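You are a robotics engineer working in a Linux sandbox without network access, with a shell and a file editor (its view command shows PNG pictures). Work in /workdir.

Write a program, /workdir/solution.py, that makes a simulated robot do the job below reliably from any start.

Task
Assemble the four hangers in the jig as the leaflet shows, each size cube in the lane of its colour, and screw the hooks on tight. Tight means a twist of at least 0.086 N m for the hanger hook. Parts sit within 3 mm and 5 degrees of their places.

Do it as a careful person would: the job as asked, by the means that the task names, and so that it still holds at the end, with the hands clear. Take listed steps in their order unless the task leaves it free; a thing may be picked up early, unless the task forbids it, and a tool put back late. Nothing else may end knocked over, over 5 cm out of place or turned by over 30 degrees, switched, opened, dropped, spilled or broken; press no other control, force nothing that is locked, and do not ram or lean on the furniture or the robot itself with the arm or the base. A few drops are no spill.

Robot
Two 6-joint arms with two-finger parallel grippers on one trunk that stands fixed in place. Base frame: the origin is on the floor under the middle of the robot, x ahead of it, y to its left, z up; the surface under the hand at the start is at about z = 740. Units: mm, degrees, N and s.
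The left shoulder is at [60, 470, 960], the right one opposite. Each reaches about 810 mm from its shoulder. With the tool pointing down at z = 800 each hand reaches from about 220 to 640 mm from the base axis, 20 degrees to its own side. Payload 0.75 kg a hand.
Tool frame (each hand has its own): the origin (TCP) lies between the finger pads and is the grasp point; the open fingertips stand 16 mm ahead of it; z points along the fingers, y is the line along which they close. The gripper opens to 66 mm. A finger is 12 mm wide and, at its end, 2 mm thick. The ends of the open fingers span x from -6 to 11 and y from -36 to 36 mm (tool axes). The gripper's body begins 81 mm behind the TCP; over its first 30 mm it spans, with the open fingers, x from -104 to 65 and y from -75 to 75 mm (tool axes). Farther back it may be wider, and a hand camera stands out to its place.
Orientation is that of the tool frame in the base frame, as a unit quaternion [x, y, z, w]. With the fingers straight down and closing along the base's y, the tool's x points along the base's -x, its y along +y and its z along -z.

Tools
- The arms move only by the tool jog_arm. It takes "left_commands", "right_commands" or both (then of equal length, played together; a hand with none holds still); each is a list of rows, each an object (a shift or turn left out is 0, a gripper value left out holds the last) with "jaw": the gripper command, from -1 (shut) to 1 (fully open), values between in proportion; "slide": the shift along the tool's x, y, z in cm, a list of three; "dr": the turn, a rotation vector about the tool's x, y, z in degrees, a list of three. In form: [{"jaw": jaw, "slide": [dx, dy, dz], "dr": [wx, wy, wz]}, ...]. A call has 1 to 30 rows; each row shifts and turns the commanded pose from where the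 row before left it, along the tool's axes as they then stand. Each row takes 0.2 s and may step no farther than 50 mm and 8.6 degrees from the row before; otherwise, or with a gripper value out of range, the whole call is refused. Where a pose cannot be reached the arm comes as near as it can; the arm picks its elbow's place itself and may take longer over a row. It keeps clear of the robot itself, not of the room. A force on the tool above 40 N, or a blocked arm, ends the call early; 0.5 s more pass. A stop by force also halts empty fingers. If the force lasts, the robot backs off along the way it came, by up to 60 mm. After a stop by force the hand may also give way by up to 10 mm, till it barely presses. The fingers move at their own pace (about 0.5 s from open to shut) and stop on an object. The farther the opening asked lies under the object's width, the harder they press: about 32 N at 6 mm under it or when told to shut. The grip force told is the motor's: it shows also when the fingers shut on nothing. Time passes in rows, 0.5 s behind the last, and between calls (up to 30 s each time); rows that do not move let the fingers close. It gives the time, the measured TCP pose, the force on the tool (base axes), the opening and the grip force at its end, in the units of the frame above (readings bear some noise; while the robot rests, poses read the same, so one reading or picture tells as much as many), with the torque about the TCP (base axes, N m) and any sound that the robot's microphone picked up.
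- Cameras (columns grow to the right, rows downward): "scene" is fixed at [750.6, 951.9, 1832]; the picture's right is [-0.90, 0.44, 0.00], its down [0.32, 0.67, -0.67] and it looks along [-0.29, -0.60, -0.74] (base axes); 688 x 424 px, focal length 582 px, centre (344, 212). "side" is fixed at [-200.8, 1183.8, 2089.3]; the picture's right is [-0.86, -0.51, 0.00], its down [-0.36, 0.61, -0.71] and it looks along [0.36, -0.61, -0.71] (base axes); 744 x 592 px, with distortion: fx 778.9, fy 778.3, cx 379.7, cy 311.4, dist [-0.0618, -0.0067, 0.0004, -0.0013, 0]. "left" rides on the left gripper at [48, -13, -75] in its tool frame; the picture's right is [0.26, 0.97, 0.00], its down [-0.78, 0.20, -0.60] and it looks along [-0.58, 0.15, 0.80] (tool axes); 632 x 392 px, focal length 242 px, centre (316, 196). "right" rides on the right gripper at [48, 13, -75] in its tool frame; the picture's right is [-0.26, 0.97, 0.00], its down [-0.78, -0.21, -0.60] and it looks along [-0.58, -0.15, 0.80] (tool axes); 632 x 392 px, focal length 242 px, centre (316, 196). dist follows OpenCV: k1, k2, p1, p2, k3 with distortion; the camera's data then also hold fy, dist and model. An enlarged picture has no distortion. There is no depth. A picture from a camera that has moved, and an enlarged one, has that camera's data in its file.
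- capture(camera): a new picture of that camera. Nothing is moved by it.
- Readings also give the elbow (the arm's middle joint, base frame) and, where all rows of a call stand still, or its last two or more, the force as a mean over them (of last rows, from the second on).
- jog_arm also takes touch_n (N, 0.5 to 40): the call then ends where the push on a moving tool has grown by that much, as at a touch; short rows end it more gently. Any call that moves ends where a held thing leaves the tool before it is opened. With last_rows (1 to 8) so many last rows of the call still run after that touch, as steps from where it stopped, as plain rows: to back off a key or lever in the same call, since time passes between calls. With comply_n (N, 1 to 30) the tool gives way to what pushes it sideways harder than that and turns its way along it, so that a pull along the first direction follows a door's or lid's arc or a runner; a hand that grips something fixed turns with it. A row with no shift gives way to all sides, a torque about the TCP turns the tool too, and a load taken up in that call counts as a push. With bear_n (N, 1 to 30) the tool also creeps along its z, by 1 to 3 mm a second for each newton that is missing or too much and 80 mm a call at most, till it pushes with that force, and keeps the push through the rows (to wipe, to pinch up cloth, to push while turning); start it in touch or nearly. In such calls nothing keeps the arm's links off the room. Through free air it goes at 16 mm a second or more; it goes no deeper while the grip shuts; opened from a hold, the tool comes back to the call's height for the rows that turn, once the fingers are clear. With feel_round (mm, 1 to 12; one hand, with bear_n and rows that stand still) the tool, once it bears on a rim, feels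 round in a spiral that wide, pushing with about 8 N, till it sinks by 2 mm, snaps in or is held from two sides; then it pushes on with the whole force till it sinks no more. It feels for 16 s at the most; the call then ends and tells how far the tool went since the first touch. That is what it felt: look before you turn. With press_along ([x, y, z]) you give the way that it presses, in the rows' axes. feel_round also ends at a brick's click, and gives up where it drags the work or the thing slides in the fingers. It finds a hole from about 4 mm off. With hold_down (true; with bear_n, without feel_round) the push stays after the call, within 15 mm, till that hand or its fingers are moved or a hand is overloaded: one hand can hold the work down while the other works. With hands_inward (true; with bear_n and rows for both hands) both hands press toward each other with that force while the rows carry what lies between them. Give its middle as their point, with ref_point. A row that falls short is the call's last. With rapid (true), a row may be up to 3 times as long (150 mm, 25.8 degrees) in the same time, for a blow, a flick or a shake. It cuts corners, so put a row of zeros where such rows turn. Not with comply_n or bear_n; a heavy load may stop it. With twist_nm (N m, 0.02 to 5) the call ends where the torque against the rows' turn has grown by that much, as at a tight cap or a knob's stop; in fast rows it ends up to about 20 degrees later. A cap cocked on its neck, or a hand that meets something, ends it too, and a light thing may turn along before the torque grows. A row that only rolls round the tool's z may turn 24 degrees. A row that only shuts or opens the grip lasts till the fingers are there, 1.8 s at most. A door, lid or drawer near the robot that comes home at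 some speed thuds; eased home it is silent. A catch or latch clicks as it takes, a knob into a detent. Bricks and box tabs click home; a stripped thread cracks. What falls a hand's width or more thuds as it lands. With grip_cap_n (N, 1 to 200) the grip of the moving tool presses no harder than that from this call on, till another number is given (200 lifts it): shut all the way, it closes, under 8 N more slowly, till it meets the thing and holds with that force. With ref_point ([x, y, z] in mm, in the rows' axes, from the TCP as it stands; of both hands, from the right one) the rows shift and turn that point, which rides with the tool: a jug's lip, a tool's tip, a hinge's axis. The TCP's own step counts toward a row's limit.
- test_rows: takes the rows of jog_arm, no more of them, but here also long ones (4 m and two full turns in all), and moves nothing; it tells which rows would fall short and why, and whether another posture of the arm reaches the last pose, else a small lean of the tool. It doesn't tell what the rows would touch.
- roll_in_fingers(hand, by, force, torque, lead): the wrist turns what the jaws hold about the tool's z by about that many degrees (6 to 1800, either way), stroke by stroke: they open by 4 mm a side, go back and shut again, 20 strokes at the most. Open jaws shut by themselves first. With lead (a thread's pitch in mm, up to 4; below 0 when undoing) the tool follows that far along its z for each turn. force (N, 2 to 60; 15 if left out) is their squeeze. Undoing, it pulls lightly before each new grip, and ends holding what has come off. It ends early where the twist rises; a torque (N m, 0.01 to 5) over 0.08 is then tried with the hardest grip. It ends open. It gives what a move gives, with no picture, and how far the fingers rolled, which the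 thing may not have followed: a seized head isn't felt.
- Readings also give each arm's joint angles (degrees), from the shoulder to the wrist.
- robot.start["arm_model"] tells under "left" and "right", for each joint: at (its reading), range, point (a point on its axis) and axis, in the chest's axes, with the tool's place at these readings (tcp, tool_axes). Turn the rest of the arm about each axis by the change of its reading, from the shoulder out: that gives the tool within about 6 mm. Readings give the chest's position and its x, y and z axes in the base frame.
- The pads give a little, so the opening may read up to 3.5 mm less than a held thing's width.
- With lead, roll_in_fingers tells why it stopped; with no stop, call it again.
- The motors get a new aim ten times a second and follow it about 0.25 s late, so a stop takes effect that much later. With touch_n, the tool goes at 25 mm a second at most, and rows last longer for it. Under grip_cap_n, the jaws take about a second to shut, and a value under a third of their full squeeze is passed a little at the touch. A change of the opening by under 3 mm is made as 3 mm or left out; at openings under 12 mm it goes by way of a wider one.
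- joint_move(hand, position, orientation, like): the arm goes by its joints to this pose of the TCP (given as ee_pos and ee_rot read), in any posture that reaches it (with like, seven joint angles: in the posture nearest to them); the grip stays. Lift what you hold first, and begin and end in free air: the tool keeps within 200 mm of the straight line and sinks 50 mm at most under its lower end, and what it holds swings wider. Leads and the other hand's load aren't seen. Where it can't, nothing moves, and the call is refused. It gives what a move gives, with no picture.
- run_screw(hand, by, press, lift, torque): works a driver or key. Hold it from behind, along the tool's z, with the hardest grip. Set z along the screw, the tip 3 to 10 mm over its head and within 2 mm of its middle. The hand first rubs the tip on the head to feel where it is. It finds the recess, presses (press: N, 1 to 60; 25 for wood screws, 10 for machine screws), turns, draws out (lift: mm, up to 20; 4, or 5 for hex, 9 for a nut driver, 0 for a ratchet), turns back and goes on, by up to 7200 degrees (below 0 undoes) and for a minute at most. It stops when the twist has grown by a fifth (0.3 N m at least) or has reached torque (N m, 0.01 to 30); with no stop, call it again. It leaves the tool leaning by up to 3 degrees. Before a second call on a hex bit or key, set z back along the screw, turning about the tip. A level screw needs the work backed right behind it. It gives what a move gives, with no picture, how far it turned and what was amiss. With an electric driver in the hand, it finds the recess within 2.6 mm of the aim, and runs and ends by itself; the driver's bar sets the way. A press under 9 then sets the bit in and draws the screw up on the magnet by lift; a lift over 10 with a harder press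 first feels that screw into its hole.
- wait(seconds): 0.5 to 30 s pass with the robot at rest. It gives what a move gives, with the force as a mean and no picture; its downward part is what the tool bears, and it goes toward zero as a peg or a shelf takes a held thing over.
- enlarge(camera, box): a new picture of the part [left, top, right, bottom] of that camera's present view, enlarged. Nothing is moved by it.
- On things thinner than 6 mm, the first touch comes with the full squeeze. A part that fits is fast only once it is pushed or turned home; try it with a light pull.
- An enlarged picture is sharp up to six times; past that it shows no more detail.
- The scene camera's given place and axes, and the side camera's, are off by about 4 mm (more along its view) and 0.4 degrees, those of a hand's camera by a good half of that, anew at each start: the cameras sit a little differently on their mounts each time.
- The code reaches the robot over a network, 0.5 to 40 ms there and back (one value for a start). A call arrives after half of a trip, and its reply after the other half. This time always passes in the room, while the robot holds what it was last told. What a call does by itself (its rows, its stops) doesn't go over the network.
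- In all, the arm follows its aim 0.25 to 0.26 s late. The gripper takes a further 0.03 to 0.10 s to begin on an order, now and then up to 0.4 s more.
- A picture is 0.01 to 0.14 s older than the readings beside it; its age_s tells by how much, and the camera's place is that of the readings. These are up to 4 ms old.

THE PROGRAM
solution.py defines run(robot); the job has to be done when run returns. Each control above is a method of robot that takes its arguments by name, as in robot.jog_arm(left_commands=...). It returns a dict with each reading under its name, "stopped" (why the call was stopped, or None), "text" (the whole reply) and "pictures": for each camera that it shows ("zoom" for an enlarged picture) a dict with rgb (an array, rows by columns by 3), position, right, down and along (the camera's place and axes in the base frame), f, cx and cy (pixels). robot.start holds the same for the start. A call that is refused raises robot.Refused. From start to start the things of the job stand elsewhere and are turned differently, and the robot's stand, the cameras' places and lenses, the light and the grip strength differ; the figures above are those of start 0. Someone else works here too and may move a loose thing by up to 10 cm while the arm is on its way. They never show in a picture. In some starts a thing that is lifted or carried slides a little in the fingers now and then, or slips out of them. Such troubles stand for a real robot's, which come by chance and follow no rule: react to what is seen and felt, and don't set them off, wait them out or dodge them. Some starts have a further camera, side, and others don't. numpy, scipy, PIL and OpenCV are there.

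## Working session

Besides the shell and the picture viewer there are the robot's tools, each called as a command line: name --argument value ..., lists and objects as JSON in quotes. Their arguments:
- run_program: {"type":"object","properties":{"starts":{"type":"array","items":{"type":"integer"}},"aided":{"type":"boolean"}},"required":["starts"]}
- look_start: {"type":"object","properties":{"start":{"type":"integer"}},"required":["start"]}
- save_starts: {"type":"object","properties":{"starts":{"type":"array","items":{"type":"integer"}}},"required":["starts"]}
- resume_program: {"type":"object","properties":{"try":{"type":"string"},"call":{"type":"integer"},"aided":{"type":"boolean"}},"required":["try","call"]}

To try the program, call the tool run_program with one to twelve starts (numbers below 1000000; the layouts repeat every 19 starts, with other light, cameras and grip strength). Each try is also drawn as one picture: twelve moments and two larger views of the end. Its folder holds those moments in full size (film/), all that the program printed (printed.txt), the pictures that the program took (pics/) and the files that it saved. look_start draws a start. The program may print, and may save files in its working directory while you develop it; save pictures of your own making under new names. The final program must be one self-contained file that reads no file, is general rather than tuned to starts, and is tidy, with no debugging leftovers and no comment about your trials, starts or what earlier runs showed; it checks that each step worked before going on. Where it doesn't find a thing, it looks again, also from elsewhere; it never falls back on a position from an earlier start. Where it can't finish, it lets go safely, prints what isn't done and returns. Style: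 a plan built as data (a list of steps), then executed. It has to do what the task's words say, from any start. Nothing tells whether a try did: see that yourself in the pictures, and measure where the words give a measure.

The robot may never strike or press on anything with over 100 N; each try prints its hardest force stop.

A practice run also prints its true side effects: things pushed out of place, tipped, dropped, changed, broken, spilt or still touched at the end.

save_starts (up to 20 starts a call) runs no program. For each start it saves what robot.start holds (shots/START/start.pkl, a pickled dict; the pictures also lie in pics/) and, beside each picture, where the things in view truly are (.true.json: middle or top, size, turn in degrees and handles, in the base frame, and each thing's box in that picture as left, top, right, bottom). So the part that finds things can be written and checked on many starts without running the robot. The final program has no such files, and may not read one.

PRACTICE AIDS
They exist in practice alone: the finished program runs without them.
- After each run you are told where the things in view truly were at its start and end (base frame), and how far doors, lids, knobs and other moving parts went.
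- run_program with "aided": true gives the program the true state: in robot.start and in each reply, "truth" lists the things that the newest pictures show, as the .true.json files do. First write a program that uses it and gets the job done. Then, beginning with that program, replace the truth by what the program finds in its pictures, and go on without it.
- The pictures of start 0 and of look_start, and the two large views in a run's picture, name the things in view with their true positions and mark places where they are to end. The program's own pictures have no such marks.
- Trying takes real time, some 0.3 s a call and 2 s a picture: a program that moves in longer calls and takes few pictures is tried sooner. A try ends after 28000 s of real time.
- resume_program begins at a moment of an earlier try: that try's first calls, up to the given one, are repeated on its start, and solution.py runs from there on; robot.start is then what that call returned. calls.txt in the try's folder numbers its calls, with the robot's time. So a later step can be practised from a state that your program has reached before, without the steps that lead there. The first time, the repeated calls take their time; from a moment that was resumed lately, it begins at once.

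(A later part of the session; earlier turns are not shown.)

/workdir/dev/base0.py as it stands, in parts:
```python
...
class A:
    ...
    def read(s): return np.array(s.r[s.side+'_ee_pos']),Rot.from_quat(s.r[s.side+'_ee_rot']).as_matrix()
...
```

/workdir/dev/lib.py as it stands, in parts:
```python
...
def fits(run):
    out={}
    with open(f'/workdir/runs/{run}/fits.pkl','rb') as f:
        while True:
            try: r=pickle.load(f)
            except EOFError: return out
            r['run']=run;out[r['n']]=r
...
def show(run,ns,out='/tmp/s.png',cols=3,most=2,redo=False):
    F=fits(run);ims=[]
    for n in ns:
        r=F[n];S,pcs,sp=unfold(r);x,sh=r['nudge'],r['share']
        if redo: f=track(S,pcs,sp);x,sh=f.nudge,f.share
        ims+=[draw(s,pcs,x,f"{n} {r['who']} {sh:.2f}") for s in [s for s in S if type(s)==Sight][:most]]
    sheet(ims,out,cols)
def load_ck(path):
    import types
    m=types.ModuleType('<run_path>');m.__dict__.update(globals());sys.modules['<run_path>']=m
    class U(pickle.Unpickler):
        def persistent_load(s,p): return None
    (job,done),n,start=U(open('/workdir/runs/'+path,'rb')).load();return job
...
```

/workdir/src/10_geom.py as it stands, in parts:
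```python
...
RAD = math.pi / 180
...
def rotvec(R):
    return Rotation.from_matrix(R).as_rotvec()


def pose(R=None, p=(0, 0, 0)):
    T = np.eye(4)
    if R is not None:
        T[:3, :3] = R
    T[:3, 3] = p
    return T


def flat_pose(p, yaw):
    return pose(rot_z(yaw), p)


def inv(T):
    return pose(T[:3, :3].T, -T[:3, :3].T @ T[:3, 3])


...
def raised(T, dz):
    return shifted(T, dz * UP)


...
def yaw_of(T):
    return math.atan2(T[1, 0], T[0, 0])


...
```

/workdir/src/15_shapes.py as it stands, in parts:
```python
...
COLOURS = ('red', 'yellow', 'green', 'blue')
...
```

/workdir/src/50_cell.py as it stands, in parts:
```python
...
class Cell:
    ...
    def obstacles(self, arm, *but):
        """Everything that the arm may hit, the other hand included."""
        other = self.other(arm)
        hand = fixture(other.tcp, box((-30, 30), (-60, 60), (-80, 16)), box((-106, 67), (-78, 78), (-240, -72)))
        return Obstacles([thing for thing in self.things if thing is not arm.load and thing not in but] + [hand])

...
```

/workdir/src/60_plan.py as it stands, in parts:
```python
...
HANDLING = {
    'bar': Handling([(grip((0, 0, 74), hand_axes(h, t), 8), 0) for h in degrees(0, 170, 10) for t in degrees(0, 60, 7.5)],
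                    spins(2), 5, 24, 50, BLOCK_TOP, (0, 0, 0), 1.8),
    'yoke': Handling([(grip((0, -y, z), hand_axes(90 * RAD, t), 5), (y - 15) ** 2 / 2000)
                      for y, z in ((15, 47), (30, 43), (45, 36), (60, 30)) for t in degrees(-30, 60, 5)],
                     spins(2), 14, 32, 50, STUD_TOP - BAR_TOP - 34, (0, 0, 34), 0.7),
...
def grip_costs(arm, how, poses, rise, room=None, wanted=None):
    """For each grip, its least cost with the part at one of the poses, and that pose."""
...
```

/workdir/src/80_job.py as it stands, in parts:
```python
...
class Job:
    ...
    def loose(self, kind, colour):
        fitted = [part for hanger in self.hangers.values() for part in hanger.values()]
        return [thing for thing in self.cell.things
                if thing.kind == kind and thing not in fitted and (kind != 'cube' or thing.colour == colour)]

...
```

```bash
cd /workdir; awk '$1>=318' runs/025_start0/moves.txt | cut -c1-175 | sed 's/  */ /g'; python3 - <<'E'
exec(open('/workdir/dev/lib.py').read())
show('025_start0',[105,116,117,119,120,121],cols=4)
E
```

```text
 318 r come_to n 1 dt 1.5 q [ 50.7 43.9 54.5 -4.6 80.7 -40.5] miss [ 0. -0.65 0.09 -0.08 -0.15 -0.02] mm [0.8 0.6 5.8] F [ 0. 0.3 -1.2]
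 320 r travel n41 dt 9.4 q [ 18.2 50.5 47.9 -4.4 81.8 108.1] miss [-0.01 -0.34 0.33 -0.1 -0.22 -0.25] mm [ 0.1 -0.4 1.7] F [-4.3 -0.8 -0.3]
 323 r glide n 7 dt 2.3 q [ 18.1 52.7 50.8 -4.4 77.4 108.6] miss [ 0.02 -0.15 0.2 0.21 0.08 -0.35] mm [-1.1 0.6 0.5] F [ 1. -0.2 1.3]
 326 r glide n 3 dt 1.7 q [ 18.1 53.8 51.6 -5. 75.5 109. ] miss [-0.04 -0.3 0.53 -0.19 -0.29 -0.02] mm [-0.4 -1.2 0.3] F [-1.1 0.1 1.9]
 327 r glide n 1 dt 0.9 q [ 18.1 54.3 50.8 -4.8 75.8 109. ] miss [ 0.01 0.19 -0.22 0.04 -0.01 -0.03] mm [ 0.5 0.4 -0.8] F [-0.4 -0.2 0.9]
 328 r take n 1 dt 0.9 q [ 18.2 54.3 51. -4.8 75.6 109. ] miss [ 0.03 0.18 -0.1 0.02 -0.21 -0.02] mm [ 0.6 0.6 -1.3] F [0.7 0. 3.4]
 329 r glide n 5 dt 1.6 q [ 18.2 52. 49.9 -4.7 78.6 109.1] miss [-0. -0.52 0.43 0.07 -0.21 0.17] mm [-0.1 0.2 3. ] F [-0.2 -0.7 -1.8]
 333 r travel n52 dt11.9 q [ 55.8 34.8 70.7 -3.9 76.1 -35.7] miss [ 0. 0.3 -0.1 0.07 0.19 0.06] mm [-0.5 -0.3 -2.1] F [0.2 0.4 0.7]
 336 r glide n 7 dt 2.2 q [ 53.6 38.9 63.4 -3.9 79.5 -37.8] miss [ 0.01 0.13 0.02 0.05 -0.12 -0.03] mm [-0.1 0.3 -1.3] F [-2.5 -2.4 -1.1]
 338 r glide n10 dt 2.6 q [ 58.6 33.3 73. -3.7 75.6 -32.9] miss [-0.06 0.01 -0.04 0.15 0.29 -0.14] mm [-0.4 -0.7 0.1] F [ 2.2 3.7 -0.9]
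 340 r glide n 5 dt 1.7 q [ 56.3 35.1 71.3 -3.8 74.6 -34.8] miss [ 0.11 0.06 0.27 0.02 -0.08 0.55] mm [-1.5 -0.3 -1.9] F [-1.8 -3. -1.3]
 343 r glide n 1 dt 1.1 q [ 55.1 34.5 72.1 -1.5 74. -37.8] miss [-0.03 -0.18 0.17 -0.31 -0.13 -0.02] mm [ 1. -0.9 0.7] F [ 1.6 2.8 -0.8]
 344 r glide n 1 dt 0.8 q [ 55.1 34.8 71.7 -1.4 74.2 -37.8] miss [-0.01 0.12 -0.21 -0.13 0.04 0. ] mm [ 0.9 0.3 -0.1] F [-2.2 -3.4 -0.5]
 345 r glide n 1 dt 0.7 q [ 55.1 34.8 71.8 -1.2 74.3 -37.8] miss [ 0.01 0.16 -0.17 0.04 0.16 -0.01] mm [-0.1 0.2 -0.6] F [ 1.4 2.5 -1.5]
 346 r glide n 2 dt 1.0 q [ 55.1 34.9 73.3 -1.2 72.5 -37.8] miss [ 0.05 -0.28 0.66 0.01 -0.47 0.06] mm [-1.2 -0.8 -0.8] F [-0.4 0. 1.8]
 349 r glide n 3 dt 1.6 q [ 55.2 35.4 74.3 -1.1 70.9 -38.1] miss [ 0.09 -0.12 0.06 0.23 -0.16 -0.18] mm [-1. 1.3 0.8] F [1.4 2.3 1.1]
 350 r glide n 4 dt 1.3 q [ 55.2 36.4 75. -1.1 69.2 -38.2] miss [ 0.09 -0.01 -0.08 0.17 -0.11 -0.18] mm [-0.6 1.5 0.6] F [0.1 2.1 1.2]
 351 r glide n 4 dt 1.4 q [ 55.3 37.2 75.9 -1.1 67.3 -38.5] miss [ 0.15 -0.2 0.07 0.13 -0.3 -0.36] mm [-0.7 1.8 1.5] F [1.7 2.7 2.1]
 352 r glide n 3 dt 1.1 q [ 55.2 37.9 76.1 -1.2 66.5 -38.9] miss [ 0.06 -0.36 -0.28 0.06 0.3 -0.67] mm [0.2 1.5 4.5] F [-1. -0.8 7. ]
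 353 r glide n 2 dt 1.0 q [ 55.2 37.8 76.4 -1.2 65.9 -38.9] miss [ 0. -0.72 -0.13 0.06 0.09 -0.67] mm [1. 1.7 7. ] F [-1.4 -1.5 13.6]
 354 r glide n 3 dt 1.1 q [ 55.1 37.8 76.4 -1.1 65.7 -38.8] miss [-0.02 -1.08 -0.28 0.07 0.46 -0.58] mm [ 1.4 2. 10.9] F [-1.7 -3.6 16.9]
 355 r glide n 1 dt 0.7 q [ 55.1 37.7 76.4 -1.1 65.8 -38.9] miss [-0. -0.03 -0.02 0.08 0.06 -0.07] mm [-0.2 0.1 0.4] F [-1.3 -1.7 -1.3]
 356 r put n 1 dt 1.0 q [ 55.1 37.7 76.3 -0.9 65.8 -39. ] miss [ 0. -0.07 -0.05 0.2 0.09 -0.15] mm [-0.4 0.5 0.9] F [ 0.5 0.9 -0.1]
 357 r glide n 9 dt 2.4 q [ 55.1 34.1 72.5 -1.1 73. -38.9] miss [ 0.14 0.11 -0.33 0.05 -0.07 -0.21] mm [-0.1 2.3 0.8] F [ 0.7 0.9 -1.5]
```

View /tmp/s.png

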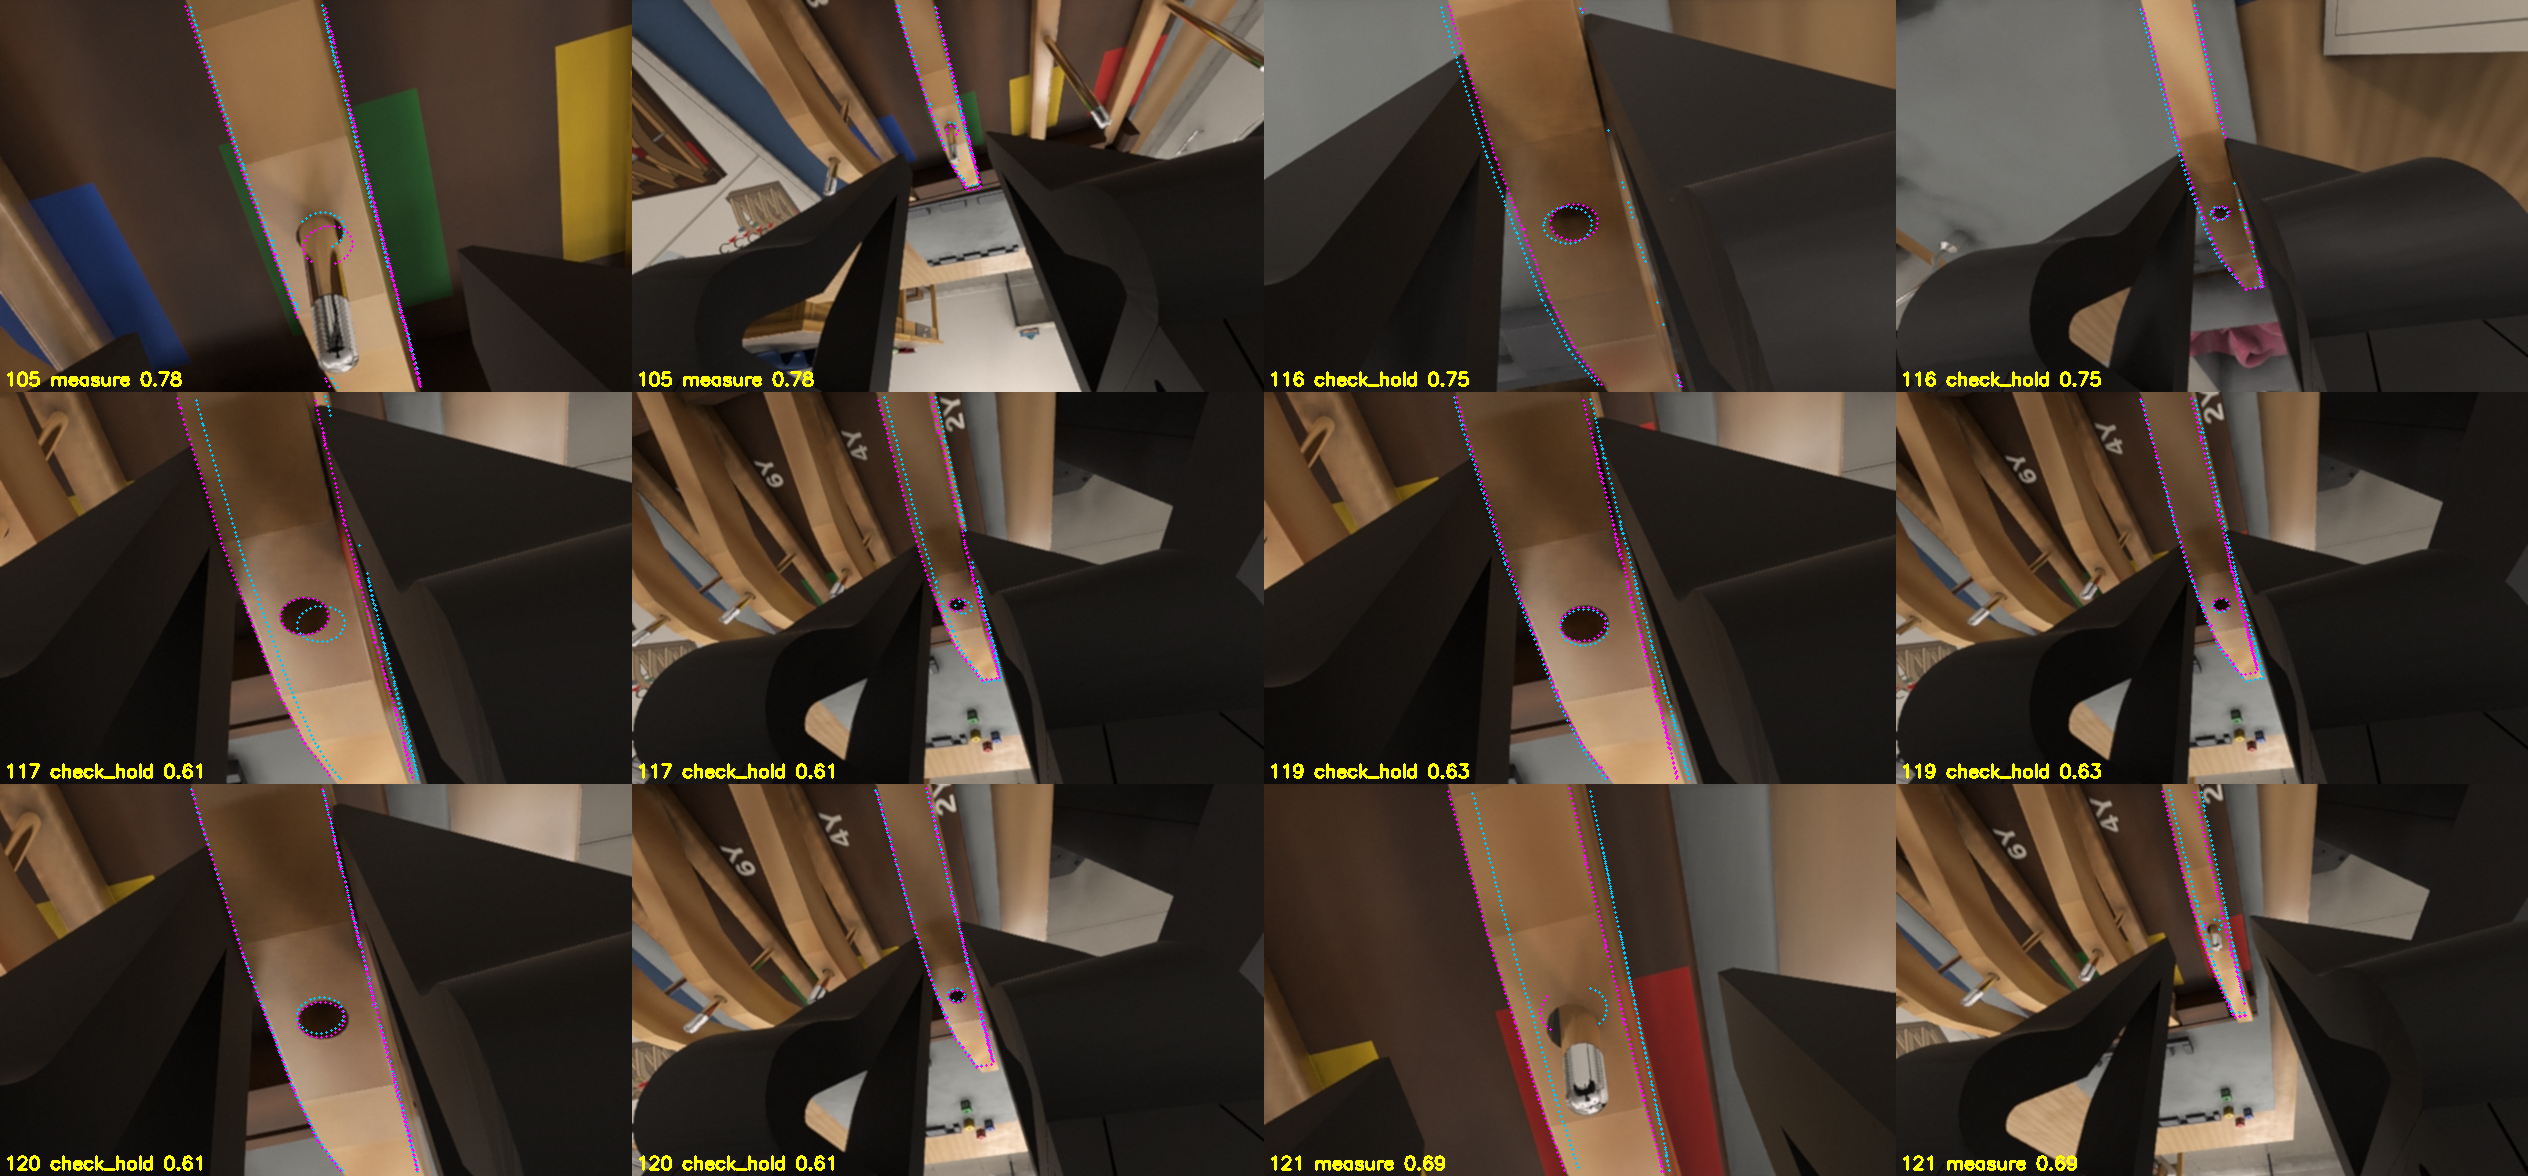

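```bash
cd /workdir; python3 - <<'E'
exec(open('/workdir/dev/lib.py').read())
F=fits('025_start0')
ref=None
for n in F:
    r=F[n]
    if r['who']=='check_hold' and n>85:
        for s in r['sights']:
            M=inv(s['fingers'][0])@s['cam']
            print(n,round(s['f']),s['c'].round(0),M[:3,3],rotvec(M[:3,:3])/RAD,end=' | ')
        print()
E
grep -n "capture\|enlarge" dev/*.py | head -5
```

```text
87 552 [315. 248.] [ 49.13 -11.2  -72.47] [-31.   -24.42  72.16] | 87 242 [316. 196.] [ 49.13 -11.2  -72.47] [-31.   -24.42  72.16] | 
88 545 [314. 253.] [ 49.29 -11.21 -72.43] [-31.03 -24.4   72.23] | 88 242 [316. 196.] [ 49.29 -11.21 -72.43] [-31.03 -24.4   72.23] | 
92 832 [259. 182.] [ 44.27  12.25 -68.6 ] [-25.49 -33.48 100.73] | 92 242 [316. 196.] [ 44.27  12.25 -68.6 ] [-25.49 -33.47 100.73] | 
93 825 [253. 183.] [ 45.68  10.86 -69.56] [-25.48 -33.46 100.73] | 93 242 [316. 196.] [ 45.68  10.86 -69.56] [-25.48 -33.46 100.73] | 
95 824 [267. 185.] [ 45.75  11.01 -69.42] [-25.47 -33.46 100.75] | 95 242 [316. 196.] [ 45.75  11.01 -69.42] [-25.47 -33.46 100.75] | 
96 835 [265. 184.] [ 45.96  11.09 -69.38] [-25.47 -33.45 100.72] | 96 242 [316. 196.] [ 46.19  11.19 -69.05] [-25.47 -33.42 100.75] | 
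100 713 [282. 202.] [ 44.16  12.52 -68.71] [-25.41 -33.49 100.72] | 100 242 [316. 196.] [ 44.16  12.52 -68.71] [-25.41 -33.49 100.72] | 
101 742 [278. 200.] [ 46.35  10.76 -69.52] [-25.43 -33.5  100.72] | 101 242 [316. 196.] [ 46.35  10.76 -69.52] [-25.44 -33.5  100.72] | 
103 707 [294. 208.] [ 45.88  10.84 -69.36] [-25.51 -33.47 100.69] | 103 242 [316. 196.] [ 45.88  10.84 -69.36] [-25.51 -33.47 100.68] | 
104 709 [292. 206.] [ 46.07  10.88 -69.17] [-25.49 -33.4  100.75] | 104 242 [316. 196.] [ 46.07  10.88 -69.17] [-25.49 -33.4  100.75] | 
108 675 [285. 183.] [ 46.27  10.74 -69.23] [-25.47 -33.47 100.72] | 108 242 [316. 196.] [ 46.28  10.74 -69.33] [-25.47 -33.47 100.72] | 
109 682 [293. 181.] [ 46.2   11.14 -69.16] [-25.45 -33.47 100.67] | 109 242 [316. 196.] [ 46.19  11.14 -69.06] [-25.45 -33.47 100.67] | 
111 680 [290. 182.] [ 46.21  10.81 -69.02] [-25.48 -33.47 100.7 ] | 111 242 [316. 196.] [ 46.21  10.81 -69.02] [-25.48 -33.48 100.7 ] | 
112 678 [292. 182.] [ 46.09  11.13 -68.88] [-25.49 -33.45 100.7 ] | 112 242 [316. 196.] [ 46.09  11.13 -68.88] [-25.49 -33.44 100.7 ] | 
116 672 [284. 176.] [ 44.22  12.57 -69.07] [-25.52 -33.5  100.66] | 116 242 [316. 196.] [ 44.22  12.57 -69.07] [-25.51 -33.5  100.66] | 
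117 680 [278. 178.] [ 46.29  10.86 -69.49] [-25.44 -33.48 100.68] | 117 242 [316. 196.] [ 46.29  10.86 -69.49] [-25.44 -33.48 100.68] | 
119 667 [294. 186.] [ 46.33  10.96 -68.97] [-25.41 -33.45 100.69] | 119 242 [316. 196.] [ 46.23  10.96 -68.97] [-25.42 -33.45 100.69] | 
120 696 [296. 188.] [ 45.85  10.92 -69.28] [-25.48 -33.44 100.7 ] | 120 242 [316. 196.] [ 45.75  11.02 -69.18] [-25.48 -33.43 100.69] | 
dev/aid.py:9:    try: robot.enlarge(camera=cam,box=[u-W/2/k,w-H/2/k,u+W/2/k,w+H/2/k])
dev/base0.py:40:    try: return robot.enlarge(camera=cam,box=[float(b) for b in box])
dev/probe2.py:8:    H,W=c['rgb'].shape[:2];robot.enlarge(camera=cam,box=[u-W/2/k,w-H/2/k,u+W/2/k,w+H/2/k])
dev/probe3.py:2:    r=robot.capture(camera='scene');c=[t for t in r['truth'] if name in t['name']]
dev/probe4.py:2:    r=robot.capture(camera='scene');c=[t for t in r['truth'] if name in t['name']]
```

```bash
cd /workdir; python3 - <<'E'
exec(open('/workdir/dev/lib.py').read())
for run in('025_start0','025_start7'):
    F=fits(run);mv={int(l.split()[0]):' '.join(l.split()) for l in open(f'runs/{run}/moves.txt')}
    rows=[]
    for n,r in F.items():
        s=r['sights'][-1];M=inv(s['fingers'][0])@s['cam'];rows.append((n,r['who'],r['call'],M,s['fingers'][0]))
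    for side in(-1,1):
        R=[x for x in rows if x[3][1,3]*side>0 and x[2]>45];med=np.median([x[3][:3,3] for x in R],0)
        for n,who,call,M,T in R:
            d=M[:3,3]-med
            if np.linalg.norm(d)>.7: print(run,n,who,(T[:3,:3]@d).round(1),mv[max(k for k in mv if k<=call)])
E
```

```text
025_start0 38 measure_cube [ 0.7  0.4 -0.4] 44 l travel n 6 dt 2.8 q [21.8 11.6 98.7 9.6 88.9 17.1] miss [ 0.01 -0.07 0.29 -0.21 -0.45 -0.02] mm [ 0.2 0.6 -1.4] F [ 2.3 -0.1 0.2]
025_start0 39 measure_cube [ 0.7  0.4 -0.4] 44 l travel n 6 dt 2.8 q [21.8 11.6 98.7 9.6 88.9 17.1] miss [ 0.01 -0.07 0.29 -0.21 -0.45 -0.02] mm [ 0.2 0.6 -1.4] F [ 2.3 -0.1 0.2]
025_start0 40 measure_cube [ 0.7  0.4 -0.4] 44 l travel n 6 dt 2.8 q [21.8 11.6 98.7 9.6 88.9 17.1] miss [ 0.01 -0.07 0.29 -0.21 -0.45 -0.02] mm [ 0.2 0.6 -1.4] F [ 2.3 -0.1 0.2]
025_start0 41 measure_cube [ 0.7  0.4 -0.4] 44 l travel n 6 dt 2.8 q [21.8 11.6 98.7 9.6 88.9 17.1] miss [ 0.01 -0.07 0.29 -0.21 -0.45 -0.02] mm [ 0.2 0.6 -1.4] F [ 2.3 -0.1 0.2]
025_start0 42 measure_cube [ 0.7  0.4 -0.4] 44 l travel n 6 dt 2.8 q [21.8 11.6 98.7 9.6 88.9 17.1] miss [ 0.01 -0.07 0.29 -0.21 -0.45 -0.02] mm [ 0.2 0.6 -1.4] F [ 2.3 -0.1 0.2]
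025_start0 43 measure_cube [ 0.7  0.4 -0.4] 44 l travel n 6 dt 2.8 q [21.8 11.6 98.7 9.6 88.9 17.1] miss [ 0.01 -0.07 0.29 -0.21 -0.45 -0.02] mm [ 0.2 0.6 -1.4] F [ 2.3 -0.1 0.2]
025_start0 44 measure_cube [ 0.7  0.4 -0.5] 44 l travel n 6 dt 2.8 q [21.8 11.6 98.7 9.6 88.9 17.1] miss [ 0.01 -0.07 0.29 -0.21 -0.45 -0.02] mm [ 0.2 0.6 -1.4] F [ 2.3 -0.1 0.2]
025_start0 45 measure_cube [ 0.7  0.4 -0.5] 44 l travel n 6 dt 2.8 q [21.8 11.6 98.7 9.6 88.9 17.1] miss [ 0.01 -0.07 0.29 -0.21 -0.45 -0.02] mm [ 0.2 0.6 -1.4] F [ 2.3 -0.1 0.2]
025_start0 46 measure_cube [ 0.7  0.4 -0.5] 44 l travel n 6 dt 2.8 q [21.8 11.6 98.7 9.6 88.9 17.1] miss [ 0.01 -0.07 0.29 -0.21 -0.45 -0.02] mm [ 0.2 0.6 -1.4] F [ 2.3 -0.1 0.2]
025_start0 47 measure_cube [ 0.8  0.6 -0.6] 49 l travel n 8 dt 2.7 q [ 3.6 21.5 83.6 9.9 93.8 18.9] miss [-0.14 -0.06 0.03 -0.32 -0.13 -0.17] mm [ 0.5 2. -0. ] F [-4. 0.2 -0.2]
025_start0 48 measure_cube [ 0.8  0.6 -0.6] 49 l travel n 8 dt 2.7 q [ 3.6 21.5 83.6 9.9 93.8 18.9] miss [-0.14 -0.06 0.03 -0.32 -0.13 -0.17] mm [ 0.5 2. -0. ] F [-4. 0.2 -0.2]
025_start0 49 measure_cube [ 0.8  0.6 -0.6] 49 l travel n 8 dt 2.7 q [ 3.6 21.5 83.6 9.9 93.8 18.9] miss [-0.14 -0.06 0.03 -0.32 -0.13 -0.17] mm [ 0.5 2. -0. ] F [-4. 0.2 -0.2]
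025_start0 74 measure [0.3 1.2 0.2] 125 l travel n37 dt 8.5 q [ 35.3 29.9 84.3 -17.2 81.3 141.8] miss [-0.16 -0.34 0.28 0.02 -0.45 -0.23] mm [0.8 0.7 1. ] F [ 1.8 -1.6 -0.9]
025_start0 75 measure [-0.1  1.   0.1] 128 l glide n 7 dt 2.4 q [ 35.1 32.1 88.7 -17.9 75.1 143.6] miss [-0.03 0.03 0.11 0.3 -0.27 -0.08] mm [-0.4 -0.7 -1.2] F [0.7 0.6 1.1]
025_start0 76 check_hold [0.6 1.3 0.4] 133 l glide n 5 dt 1.5 q [ 34.9 30.6 88.9 -18.3 76. 143.2] miss [ 0. 0.1 0.03 0.06 -0.41 0.2 ] mm [ 0.7 -0.8 -1.3] F [ 0.8 -0.9 -2.5]
025_start0 50 spot [ 1.1 -0.1  0.1] 54 r travel n 9 dt 2.5 q [ 12.7 7. 103.7 10.8 72.2 11.5] miss [-0.05 -0.03 0.22 0.08 -0.17 -0.01] mm [-0.5 -0.2 -0.9] F [-1.5 -0.7 0.2]
025_start0 51 spot [ 1.1 -0.1  0.1] 54 r travel n 9 dt 2.5 q [ 12.7 7. 103.7 10.8 72.2 11.5] miss [-0.05 -0.03 0.22 0.08 -0.17 -0.01] mm [-0.5 -0.2 -0.9] F [-1.5 -0.7 0.2]
025_start0 52 spot [ 1.1 -0.1  0.1] 54 r travel n 9 dt 2.5 q [ 12.7 7. 103.7 10.8 72.2 11.5] miss [-0.05 -0.03 0.22 0.08 -0.17 -0.01] mm [-0.5 -0.2 -0.9] F [-1.5 -0.7 0.2]
025_start0 53 spot [ 1.1 -0.1  0.1] 54 r travel n 9 dt 2.5 q [ 12.7 7. 103.7 10.8 72.2 11.5] miss [-0.05 -0.03 0.22 0.08 -0.17 -0.01] mm [-0.5 -0.2 -0.9] F [-1.5 -0.7 0.2]
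025_start0 54 spot [ 1.1 -0.   0.3] 57 r travel n 8 dt 2.2 q [ 29.4 -2.7 115.9 10.6 70.3 9.8] miss [ 0.27 0.11 0.04 -0.24 -0.05 0.48] mm [-0.7 0.5 -1. ] F [2.6 1.1 0.7]
025_start0 55 spot [ 1.1 -0.   0.3] 57 r travel n 8 dt 2.2 q [ 29.4 -2.7 115.9 10.6 70.3 9.8] miss [ 0.27 0.11 0.04 -0.24 -0.05 0.48] mm [-0.7 0.5 -1. ] F [2.6 1.1 0.7]
025_start0 56 spot [ 1.1 -0.   0.3] 57 r travel n 8 dt 2.2 q [ 29.4 -2.7 115.9 10.6 70.3 9.8] miss [ 0.27 0.11 0.04 -0.24 -0.05 0.48] mm [-0.7 0.5 -1. ] F [2.6 1.1 0.7]
025_start0 57 spot [ 1.1 -0.   0.3] 57 r travel n 8 dt 2.2 q [ 29.4 -2.7 115.9 10.6 70.3 9.8] miss [ 0.27 0.11 0.04 -0.24 -0.05 0.48] mm [-0.7 0.5 -1. ] F [2.6 1.1 0.7]
025_start0 90 measure [ 1.5 -1.3  0.4] 194 r travel n23 dt 5.2 q [ 39.2 48.1 63.6 -35.1 94.1 134.1] miss [ 0.1 -0.12 0.16 0.42 -0.48 -0.11] mm [-0.5 2.1 -1. ] F [-2.3 -2.7 0. ]
025_start0 91 measure [ 1.7 -1.8  0. ] 197 r glide n 7 dt 2.4 q [ 37.9 50.3 66.6 -35.5 90.1 136.3] miss [ 0.07 -0.31 0.62 0.3 -0.58 0.05] mm [-1.4 0.8 -0.9] F [0. 0.4 1.7]
025_start0 92 check_hold [ 1.3 -1.5  0.5] 205 r glide n 5 dt 1.6 q [ 37.4 48.9 66.6 -35.9 91.2 135.3] miss [-0.01 -0.12 -0.12 -0.04 -0.2 -0.1 ] mm [1.3 0.7 1.1] F [-0.1 -0.3 -2.6]
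025_start0 98 measure [ 1.6 -1.5 -0.1] 239 r travel n41 dt 9.4 q [ 28.1 45. 60.7 -22.2 83.6 121.1] miss [ 0.03 -0.21 0.18 0.23 -0.23 -0.49] mm [-0.2 1. 0.7] F [ 0.6 -0.1 -1.3]
025_start0 99 measure [ 1.6 -1.5 -0.1] 242 r glide n 7 dt 2.3 q [ 27.4 48.1 62.8 -22.5 80. 122.7] miss [-0. 0.31 -0.31 0.32 0.39 -0.55] mm [-0.9 0.6 -1.5] F [ 0.4 -0.5 0.9]
025_start0 100 check_hold [ 1.6 -1.6  0.1] 247 r glide n 5 dt 1.5 q [ 27.2 46.5 63.3 -22.9 80. 122.9] miss [ 0.05 -0.17 0.23 -0.07 -0.48 0.02] mm [0.7 0.7 0.3] F [-0.1 0.4 -2.3]
025_start0 101 check_hold [ 0.3 -0.7  0.1] 251 r travel n52 dt12.3 q [ 39.2 48. 48.5 13.1 74.7 -55.3] miss [-0.05 0.07 0.25 -0.11 -0.06 -0. ] mm [-0.1 -1.2 -2.3] F [4.8 4.6 0.1]
025_start0 114 measure [ 1.6 -1.4 -0.1] 320 r travel n41 dt 9.4 q [ 18.2 50.5 47.9 -4.4 81.8 108.1] miss [-0.01 -0.34 0.33 -0.1 -0.22 -0.25] mm [ 0.1 -0.4 1.7] F [-4.3 -0.8 -0.3]
025_start0 115 measure [ 1.5 -1.3 -0. ] 323 r glide n 7 dt 2.3 q [ 18.1 52.7 50.8 -4.4 77.4 108.6] miss [ 0.02 -0.15 0.2 0.21 0.08 -0.35] mm [-1.1 0.6 0.5] F [ 1. -0.2 1.3]
025_start0 116 check_hold [ 1.6 -1.5 -0.1] 329 r glide n 5 dt 1.6 q [ 18.2 52. 49.9 -4.7 78.6 109.1] miss [-0. -0.52 0.43 0.07 -0.21 0.17] mm [-0.1 0.2 3. ] F [-0.2 -0.7 -1.8]
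025_start7 74 measure [-0.6 -0.3 -0.1] 132 l travel n37 dt 8.6 q [ 38.2 37.6 70.8 -13.1 90.7 139.1] miss [-0.05 0.03 0.06 0.23 -0.35 -0.27] mm [ 0.3 -0.8 -1. ] F [-0.1 -0.1 0.6]
025_start7 75 measure [-0.7 -0.5 -0.2] 135 l glide n 7 dt 2.3 q [ 37.7 39.3 74.8 -13.3 85. 139.8] miss [-0.01 0.05 -0.09 0.22 -0.34 -0.25] mm [ 0.7 -1.4 -0.6] F [0.9 0. 0.4]
025_start7 82 measure [-0.5 -0.6 -0. ] 168 l travel n41 dt 9.3 q [ 40.2 24.7 91.2 -8.4 77.9 141.8] miss [-0.04 -0.28 0.29 0.04 -0.31 -0.17] mm [-0.1 0.3 0.6] F [ 2.3 -1.6 -0.5]
025_start7 83 measure [-0.6 -0.7  0.1] 171 l glide n 7 dt 2.4 q [ 39.6 27.5 94.6 -8.8 71.8 142.4] miss [-0.13 -0.26 0.45 -0.03 -0.42 -0.14] mm [-0.1 1.3 -0.2] F [ 0. -0.2 1.6]
025_start7 123 measure [-0.4 -0.7  0.1] 362 l glide n 7 dt 2.0 q [ 53.6 26.3 114.8 13.5 46.4 -128.9] miss [-0.16 0.05 0. -0.4 -0.21 0.24] mm [ 1.9 0.9 -0.5] F [-0.6 -0.1 1.1]
025_start7 125 check_hold [ 0.2 -0.7  0. ] 370 l travel n20 dt 4.8 q [ 50.3 30.5 96.5 12.5 50.3 -63.8] miss [-0.1 -0.07 0.01 -0.3 0.12 0.03] mm [1. 1.2 0.3] F [ 0.5 -0.2 0.4]
025_start7 50 spot [-1.   1.2  0.2] 58 r travel n 7 dt 2.0 q [ 3.6 -3.5 117.6 16.1 70.1 6.8] miss [-0.04 -0.07 0.06 -0.47 0.09 0.34] mm [-0.7 -1.7 -0.3] F [ 0.8 -1.1 1.3]
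025_start7 51 spot [-1.   1.2  0.2] 58 r travel n 7 dt 2.0 q [ 3.6 -3.5 117.6 16.1 70.1 6.8] miss [-0.04 -0.07 0.06 -0.47 0.09 0.34] mm [-0.7 -1.7 -0.3] F [ 0.8 -1.1 1.3]
025_start7 52 spot [-1.   1.2  0.2] 58 r travel n 7 dt 2.0 q [ 3.6 -3.5 117.6 16.1 70.1 6.8] miss [-0.04 -0.07 0.06 -0.47 0.09 0.34] mm [-0.7 -1.7 -0.3] F [ 0.8 -1.1 1.3]
025_start7 53 spot [-1.   1.2  0.2] 58 r travel n 7 dt 2.0 q [ 3.6 -3.5 117.6 16.1 70.1 6.8] miss [-0.04 -0.07 0.06 -0.47 0.09 0.34] mm [-0.7 -1.7 -0.3] F [ 0.8 -1.1 1.3]
025_start7 54 spot [-1.1  0.5  0. ] 61 r travel n 7 dt 2.0 q [ 21.4 -14.5 128.9 16.3 70.5 3.5] miss [-0.52 -0.15 -0.08 -0.12 0.29 -0.2 ] mm [ 0.8 -2.4 1. ] F [1.7 0.5 0.3]
025_start7 55 spot [-1.1  0.5  0. ] 61 r travel n 7 dt 2.0 q [ 21.4 -14.5 128.9 16.3 70.5 3.5] miss [-0.52 -0.15 -0.08 -0.12 0.29 -0.2 ] mm [ 0.8 -2.4 1. ] F [1.7 0.5 0.3]
025_start7 56 spot [-1.1  0.5  0. ] 61 r travel n 7 dt 2.0 q [ 21.4 -14.5 128.9 16.3 70.5 3.5] miss [-0.52 -0.15 -0.08 -0.12 0.29 -0.2 ] mm [ 0.8 -2.4 1. ] F [1.7 0.5 0.3]
025_start7 57 spot [-1.1  0.5  0. ] 61 r travel n 7 dt 2.0 q [ 21.4 -14.5 128.9 16.3 70.5 3.5] miss [-0.52 -0.15 -0.08 -0.12 0.29 -0.2 ] mm [ 0.8 -2.4 1. ] F [1.7 0.5 0.3]
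025_start7 90 measure [-0.3  2.  -0.3] 202 r travel n22 dt 5.0 q [ 26.2 23.5 99.4 -17.6 68.2 126.4] miss [ 0.08 0.06 -0.08 0.28 0.19 -0.3 ] mm [-0.9 1.1 -0.2] F [-1.1 0.1 2. ]
025_start7 91 measure [-0.2  2.  -0.2] 205 r glide n 7 dt 2.3 q [ 25.1 27.1 101.5 -18.5 62.6 127.6] miss [-0.11 -0.21 0.25 0.22 -0.31 -0.37] mm [-0.3 -0.1 0.1] F [0.3 0.8 0.4]
025_start7 92 check_hold [-0.4  2.2 -0.1] 212 r glide n 5 dt 1.6 q [ 24.9 26.1 101. -18.9 64.1 127.7] miss [-0.03 0.09 -0.17 -0.25 -0.19 0.38] mm [ 1.8 -0.1 0.1] F [ 0.5 0.2 -2.3]
```

```bash
cd /workdir; cat > /tmp/t.py <<'E'
exec(open('/workdir/dev/lib.py').read())
for run in('025_start0','025_start7'):
    job=load_ck(run+'/ck_yoke_red.pkl');C=job.cell
    for col in COLOURS:
        h=job.hangers[col];print(col,h['bar'].place,h['yoke'].place)
    how=HANDLING['cube']
    for col in COLOURS:
        part=job.loose('cube',col)[0];h=job.hangers[col]
        place=flat_pose(raised(h['bar'].pose,78)[:3,3],yaw_of(C.jig.pose));goals=[place@A for A in how.alike]
        for arm in C.arms:
            room=C.obstacles(arm,part)
            a=grip_costs(arm,how,goals,36)[0];b=grip_costs(arm,how,goals,36,room)[0];c=grip_costs(arm,how,[part.pose@A for A in how.alike],25,room)[0]
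            print(col,arm.side,'goal free',a.min().round(2),np.isfinite(a).sum(),'goal',b.min().round(2),np.isfinite(b).sum(),'start',c.min().round(2),np.isfinite(c).sum(),'both',(b+c).min().round(2))
E
python3 /tmp/t.py
```

```text
red [353.27 -43.96 766.2 ] [353.95 -39.03 778.2 ]
yellow [422.81 -40.49 766.2 ] [423.55 -39.27 778.2 ]
green [494.28 -38.36 766.2 ] [492.94 -41.82 778.2 ]
blue [563.45 -34.64 766.2 ] [563.43 -33.05 778.2 ]
red left goal free 0.01 24 goal inf 0 start 0.0 5 both inf
red right goal free 0.0 25 goal 0.0 24 start inf 0 both inf
yellow left goal free 0.04 20 goal inf 0 start 0.0 10 both inf
yellow right goal free 0.0 25 goal 0.0 25 start inf 0 both inf
green left goal free 0.16 14 goal 0.33 4 start 0.0 3 both inf
green right goal free 0.04 22 goal 0.04 22 start inf 0 both inf
blue left goal free 1.5 4 goal 1.58 4 start 0.0 5 both inf
blue right goal free 0.14 14 goal 0.16 13 start inf 0 both inf
red [316.9  -72.23 766.2 ] [320.25 -69.68 778.2 ]
yellow [387.12 -73.29 766.2 ] [386.59 -72.43 778.2 ]
green [458.06 -73.24 766.2 ] [457.53 -73.89 778.2 ]
blue [527.83 -73.9  766.2 ] [531.98 -71.62 778.2 ]
red left goal free 0.02 24 goal inf 0 start 0.0 5 both inf
red right goal free 0.0 25 goal 0.0 25 start inf 0 both inf
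yellow left goal free 0.06 20 goal inf 0 start 1.72 4 both inf
yellow right goal free 0.0 25 goal 0.0 25 start inf 0 both inf
green left goal free 0.16 14 goal 0.36 4 start 0.0 14 both inf
green right goal free 0.0 25 goal 0.0 25 start inf 0 both inf
blue left goal free 1.61 4 goal 1.7 4 start 0.26 2 both inf
blue right goal free 0.04 22 goal 0.04 22 start inf 0 both inf
```

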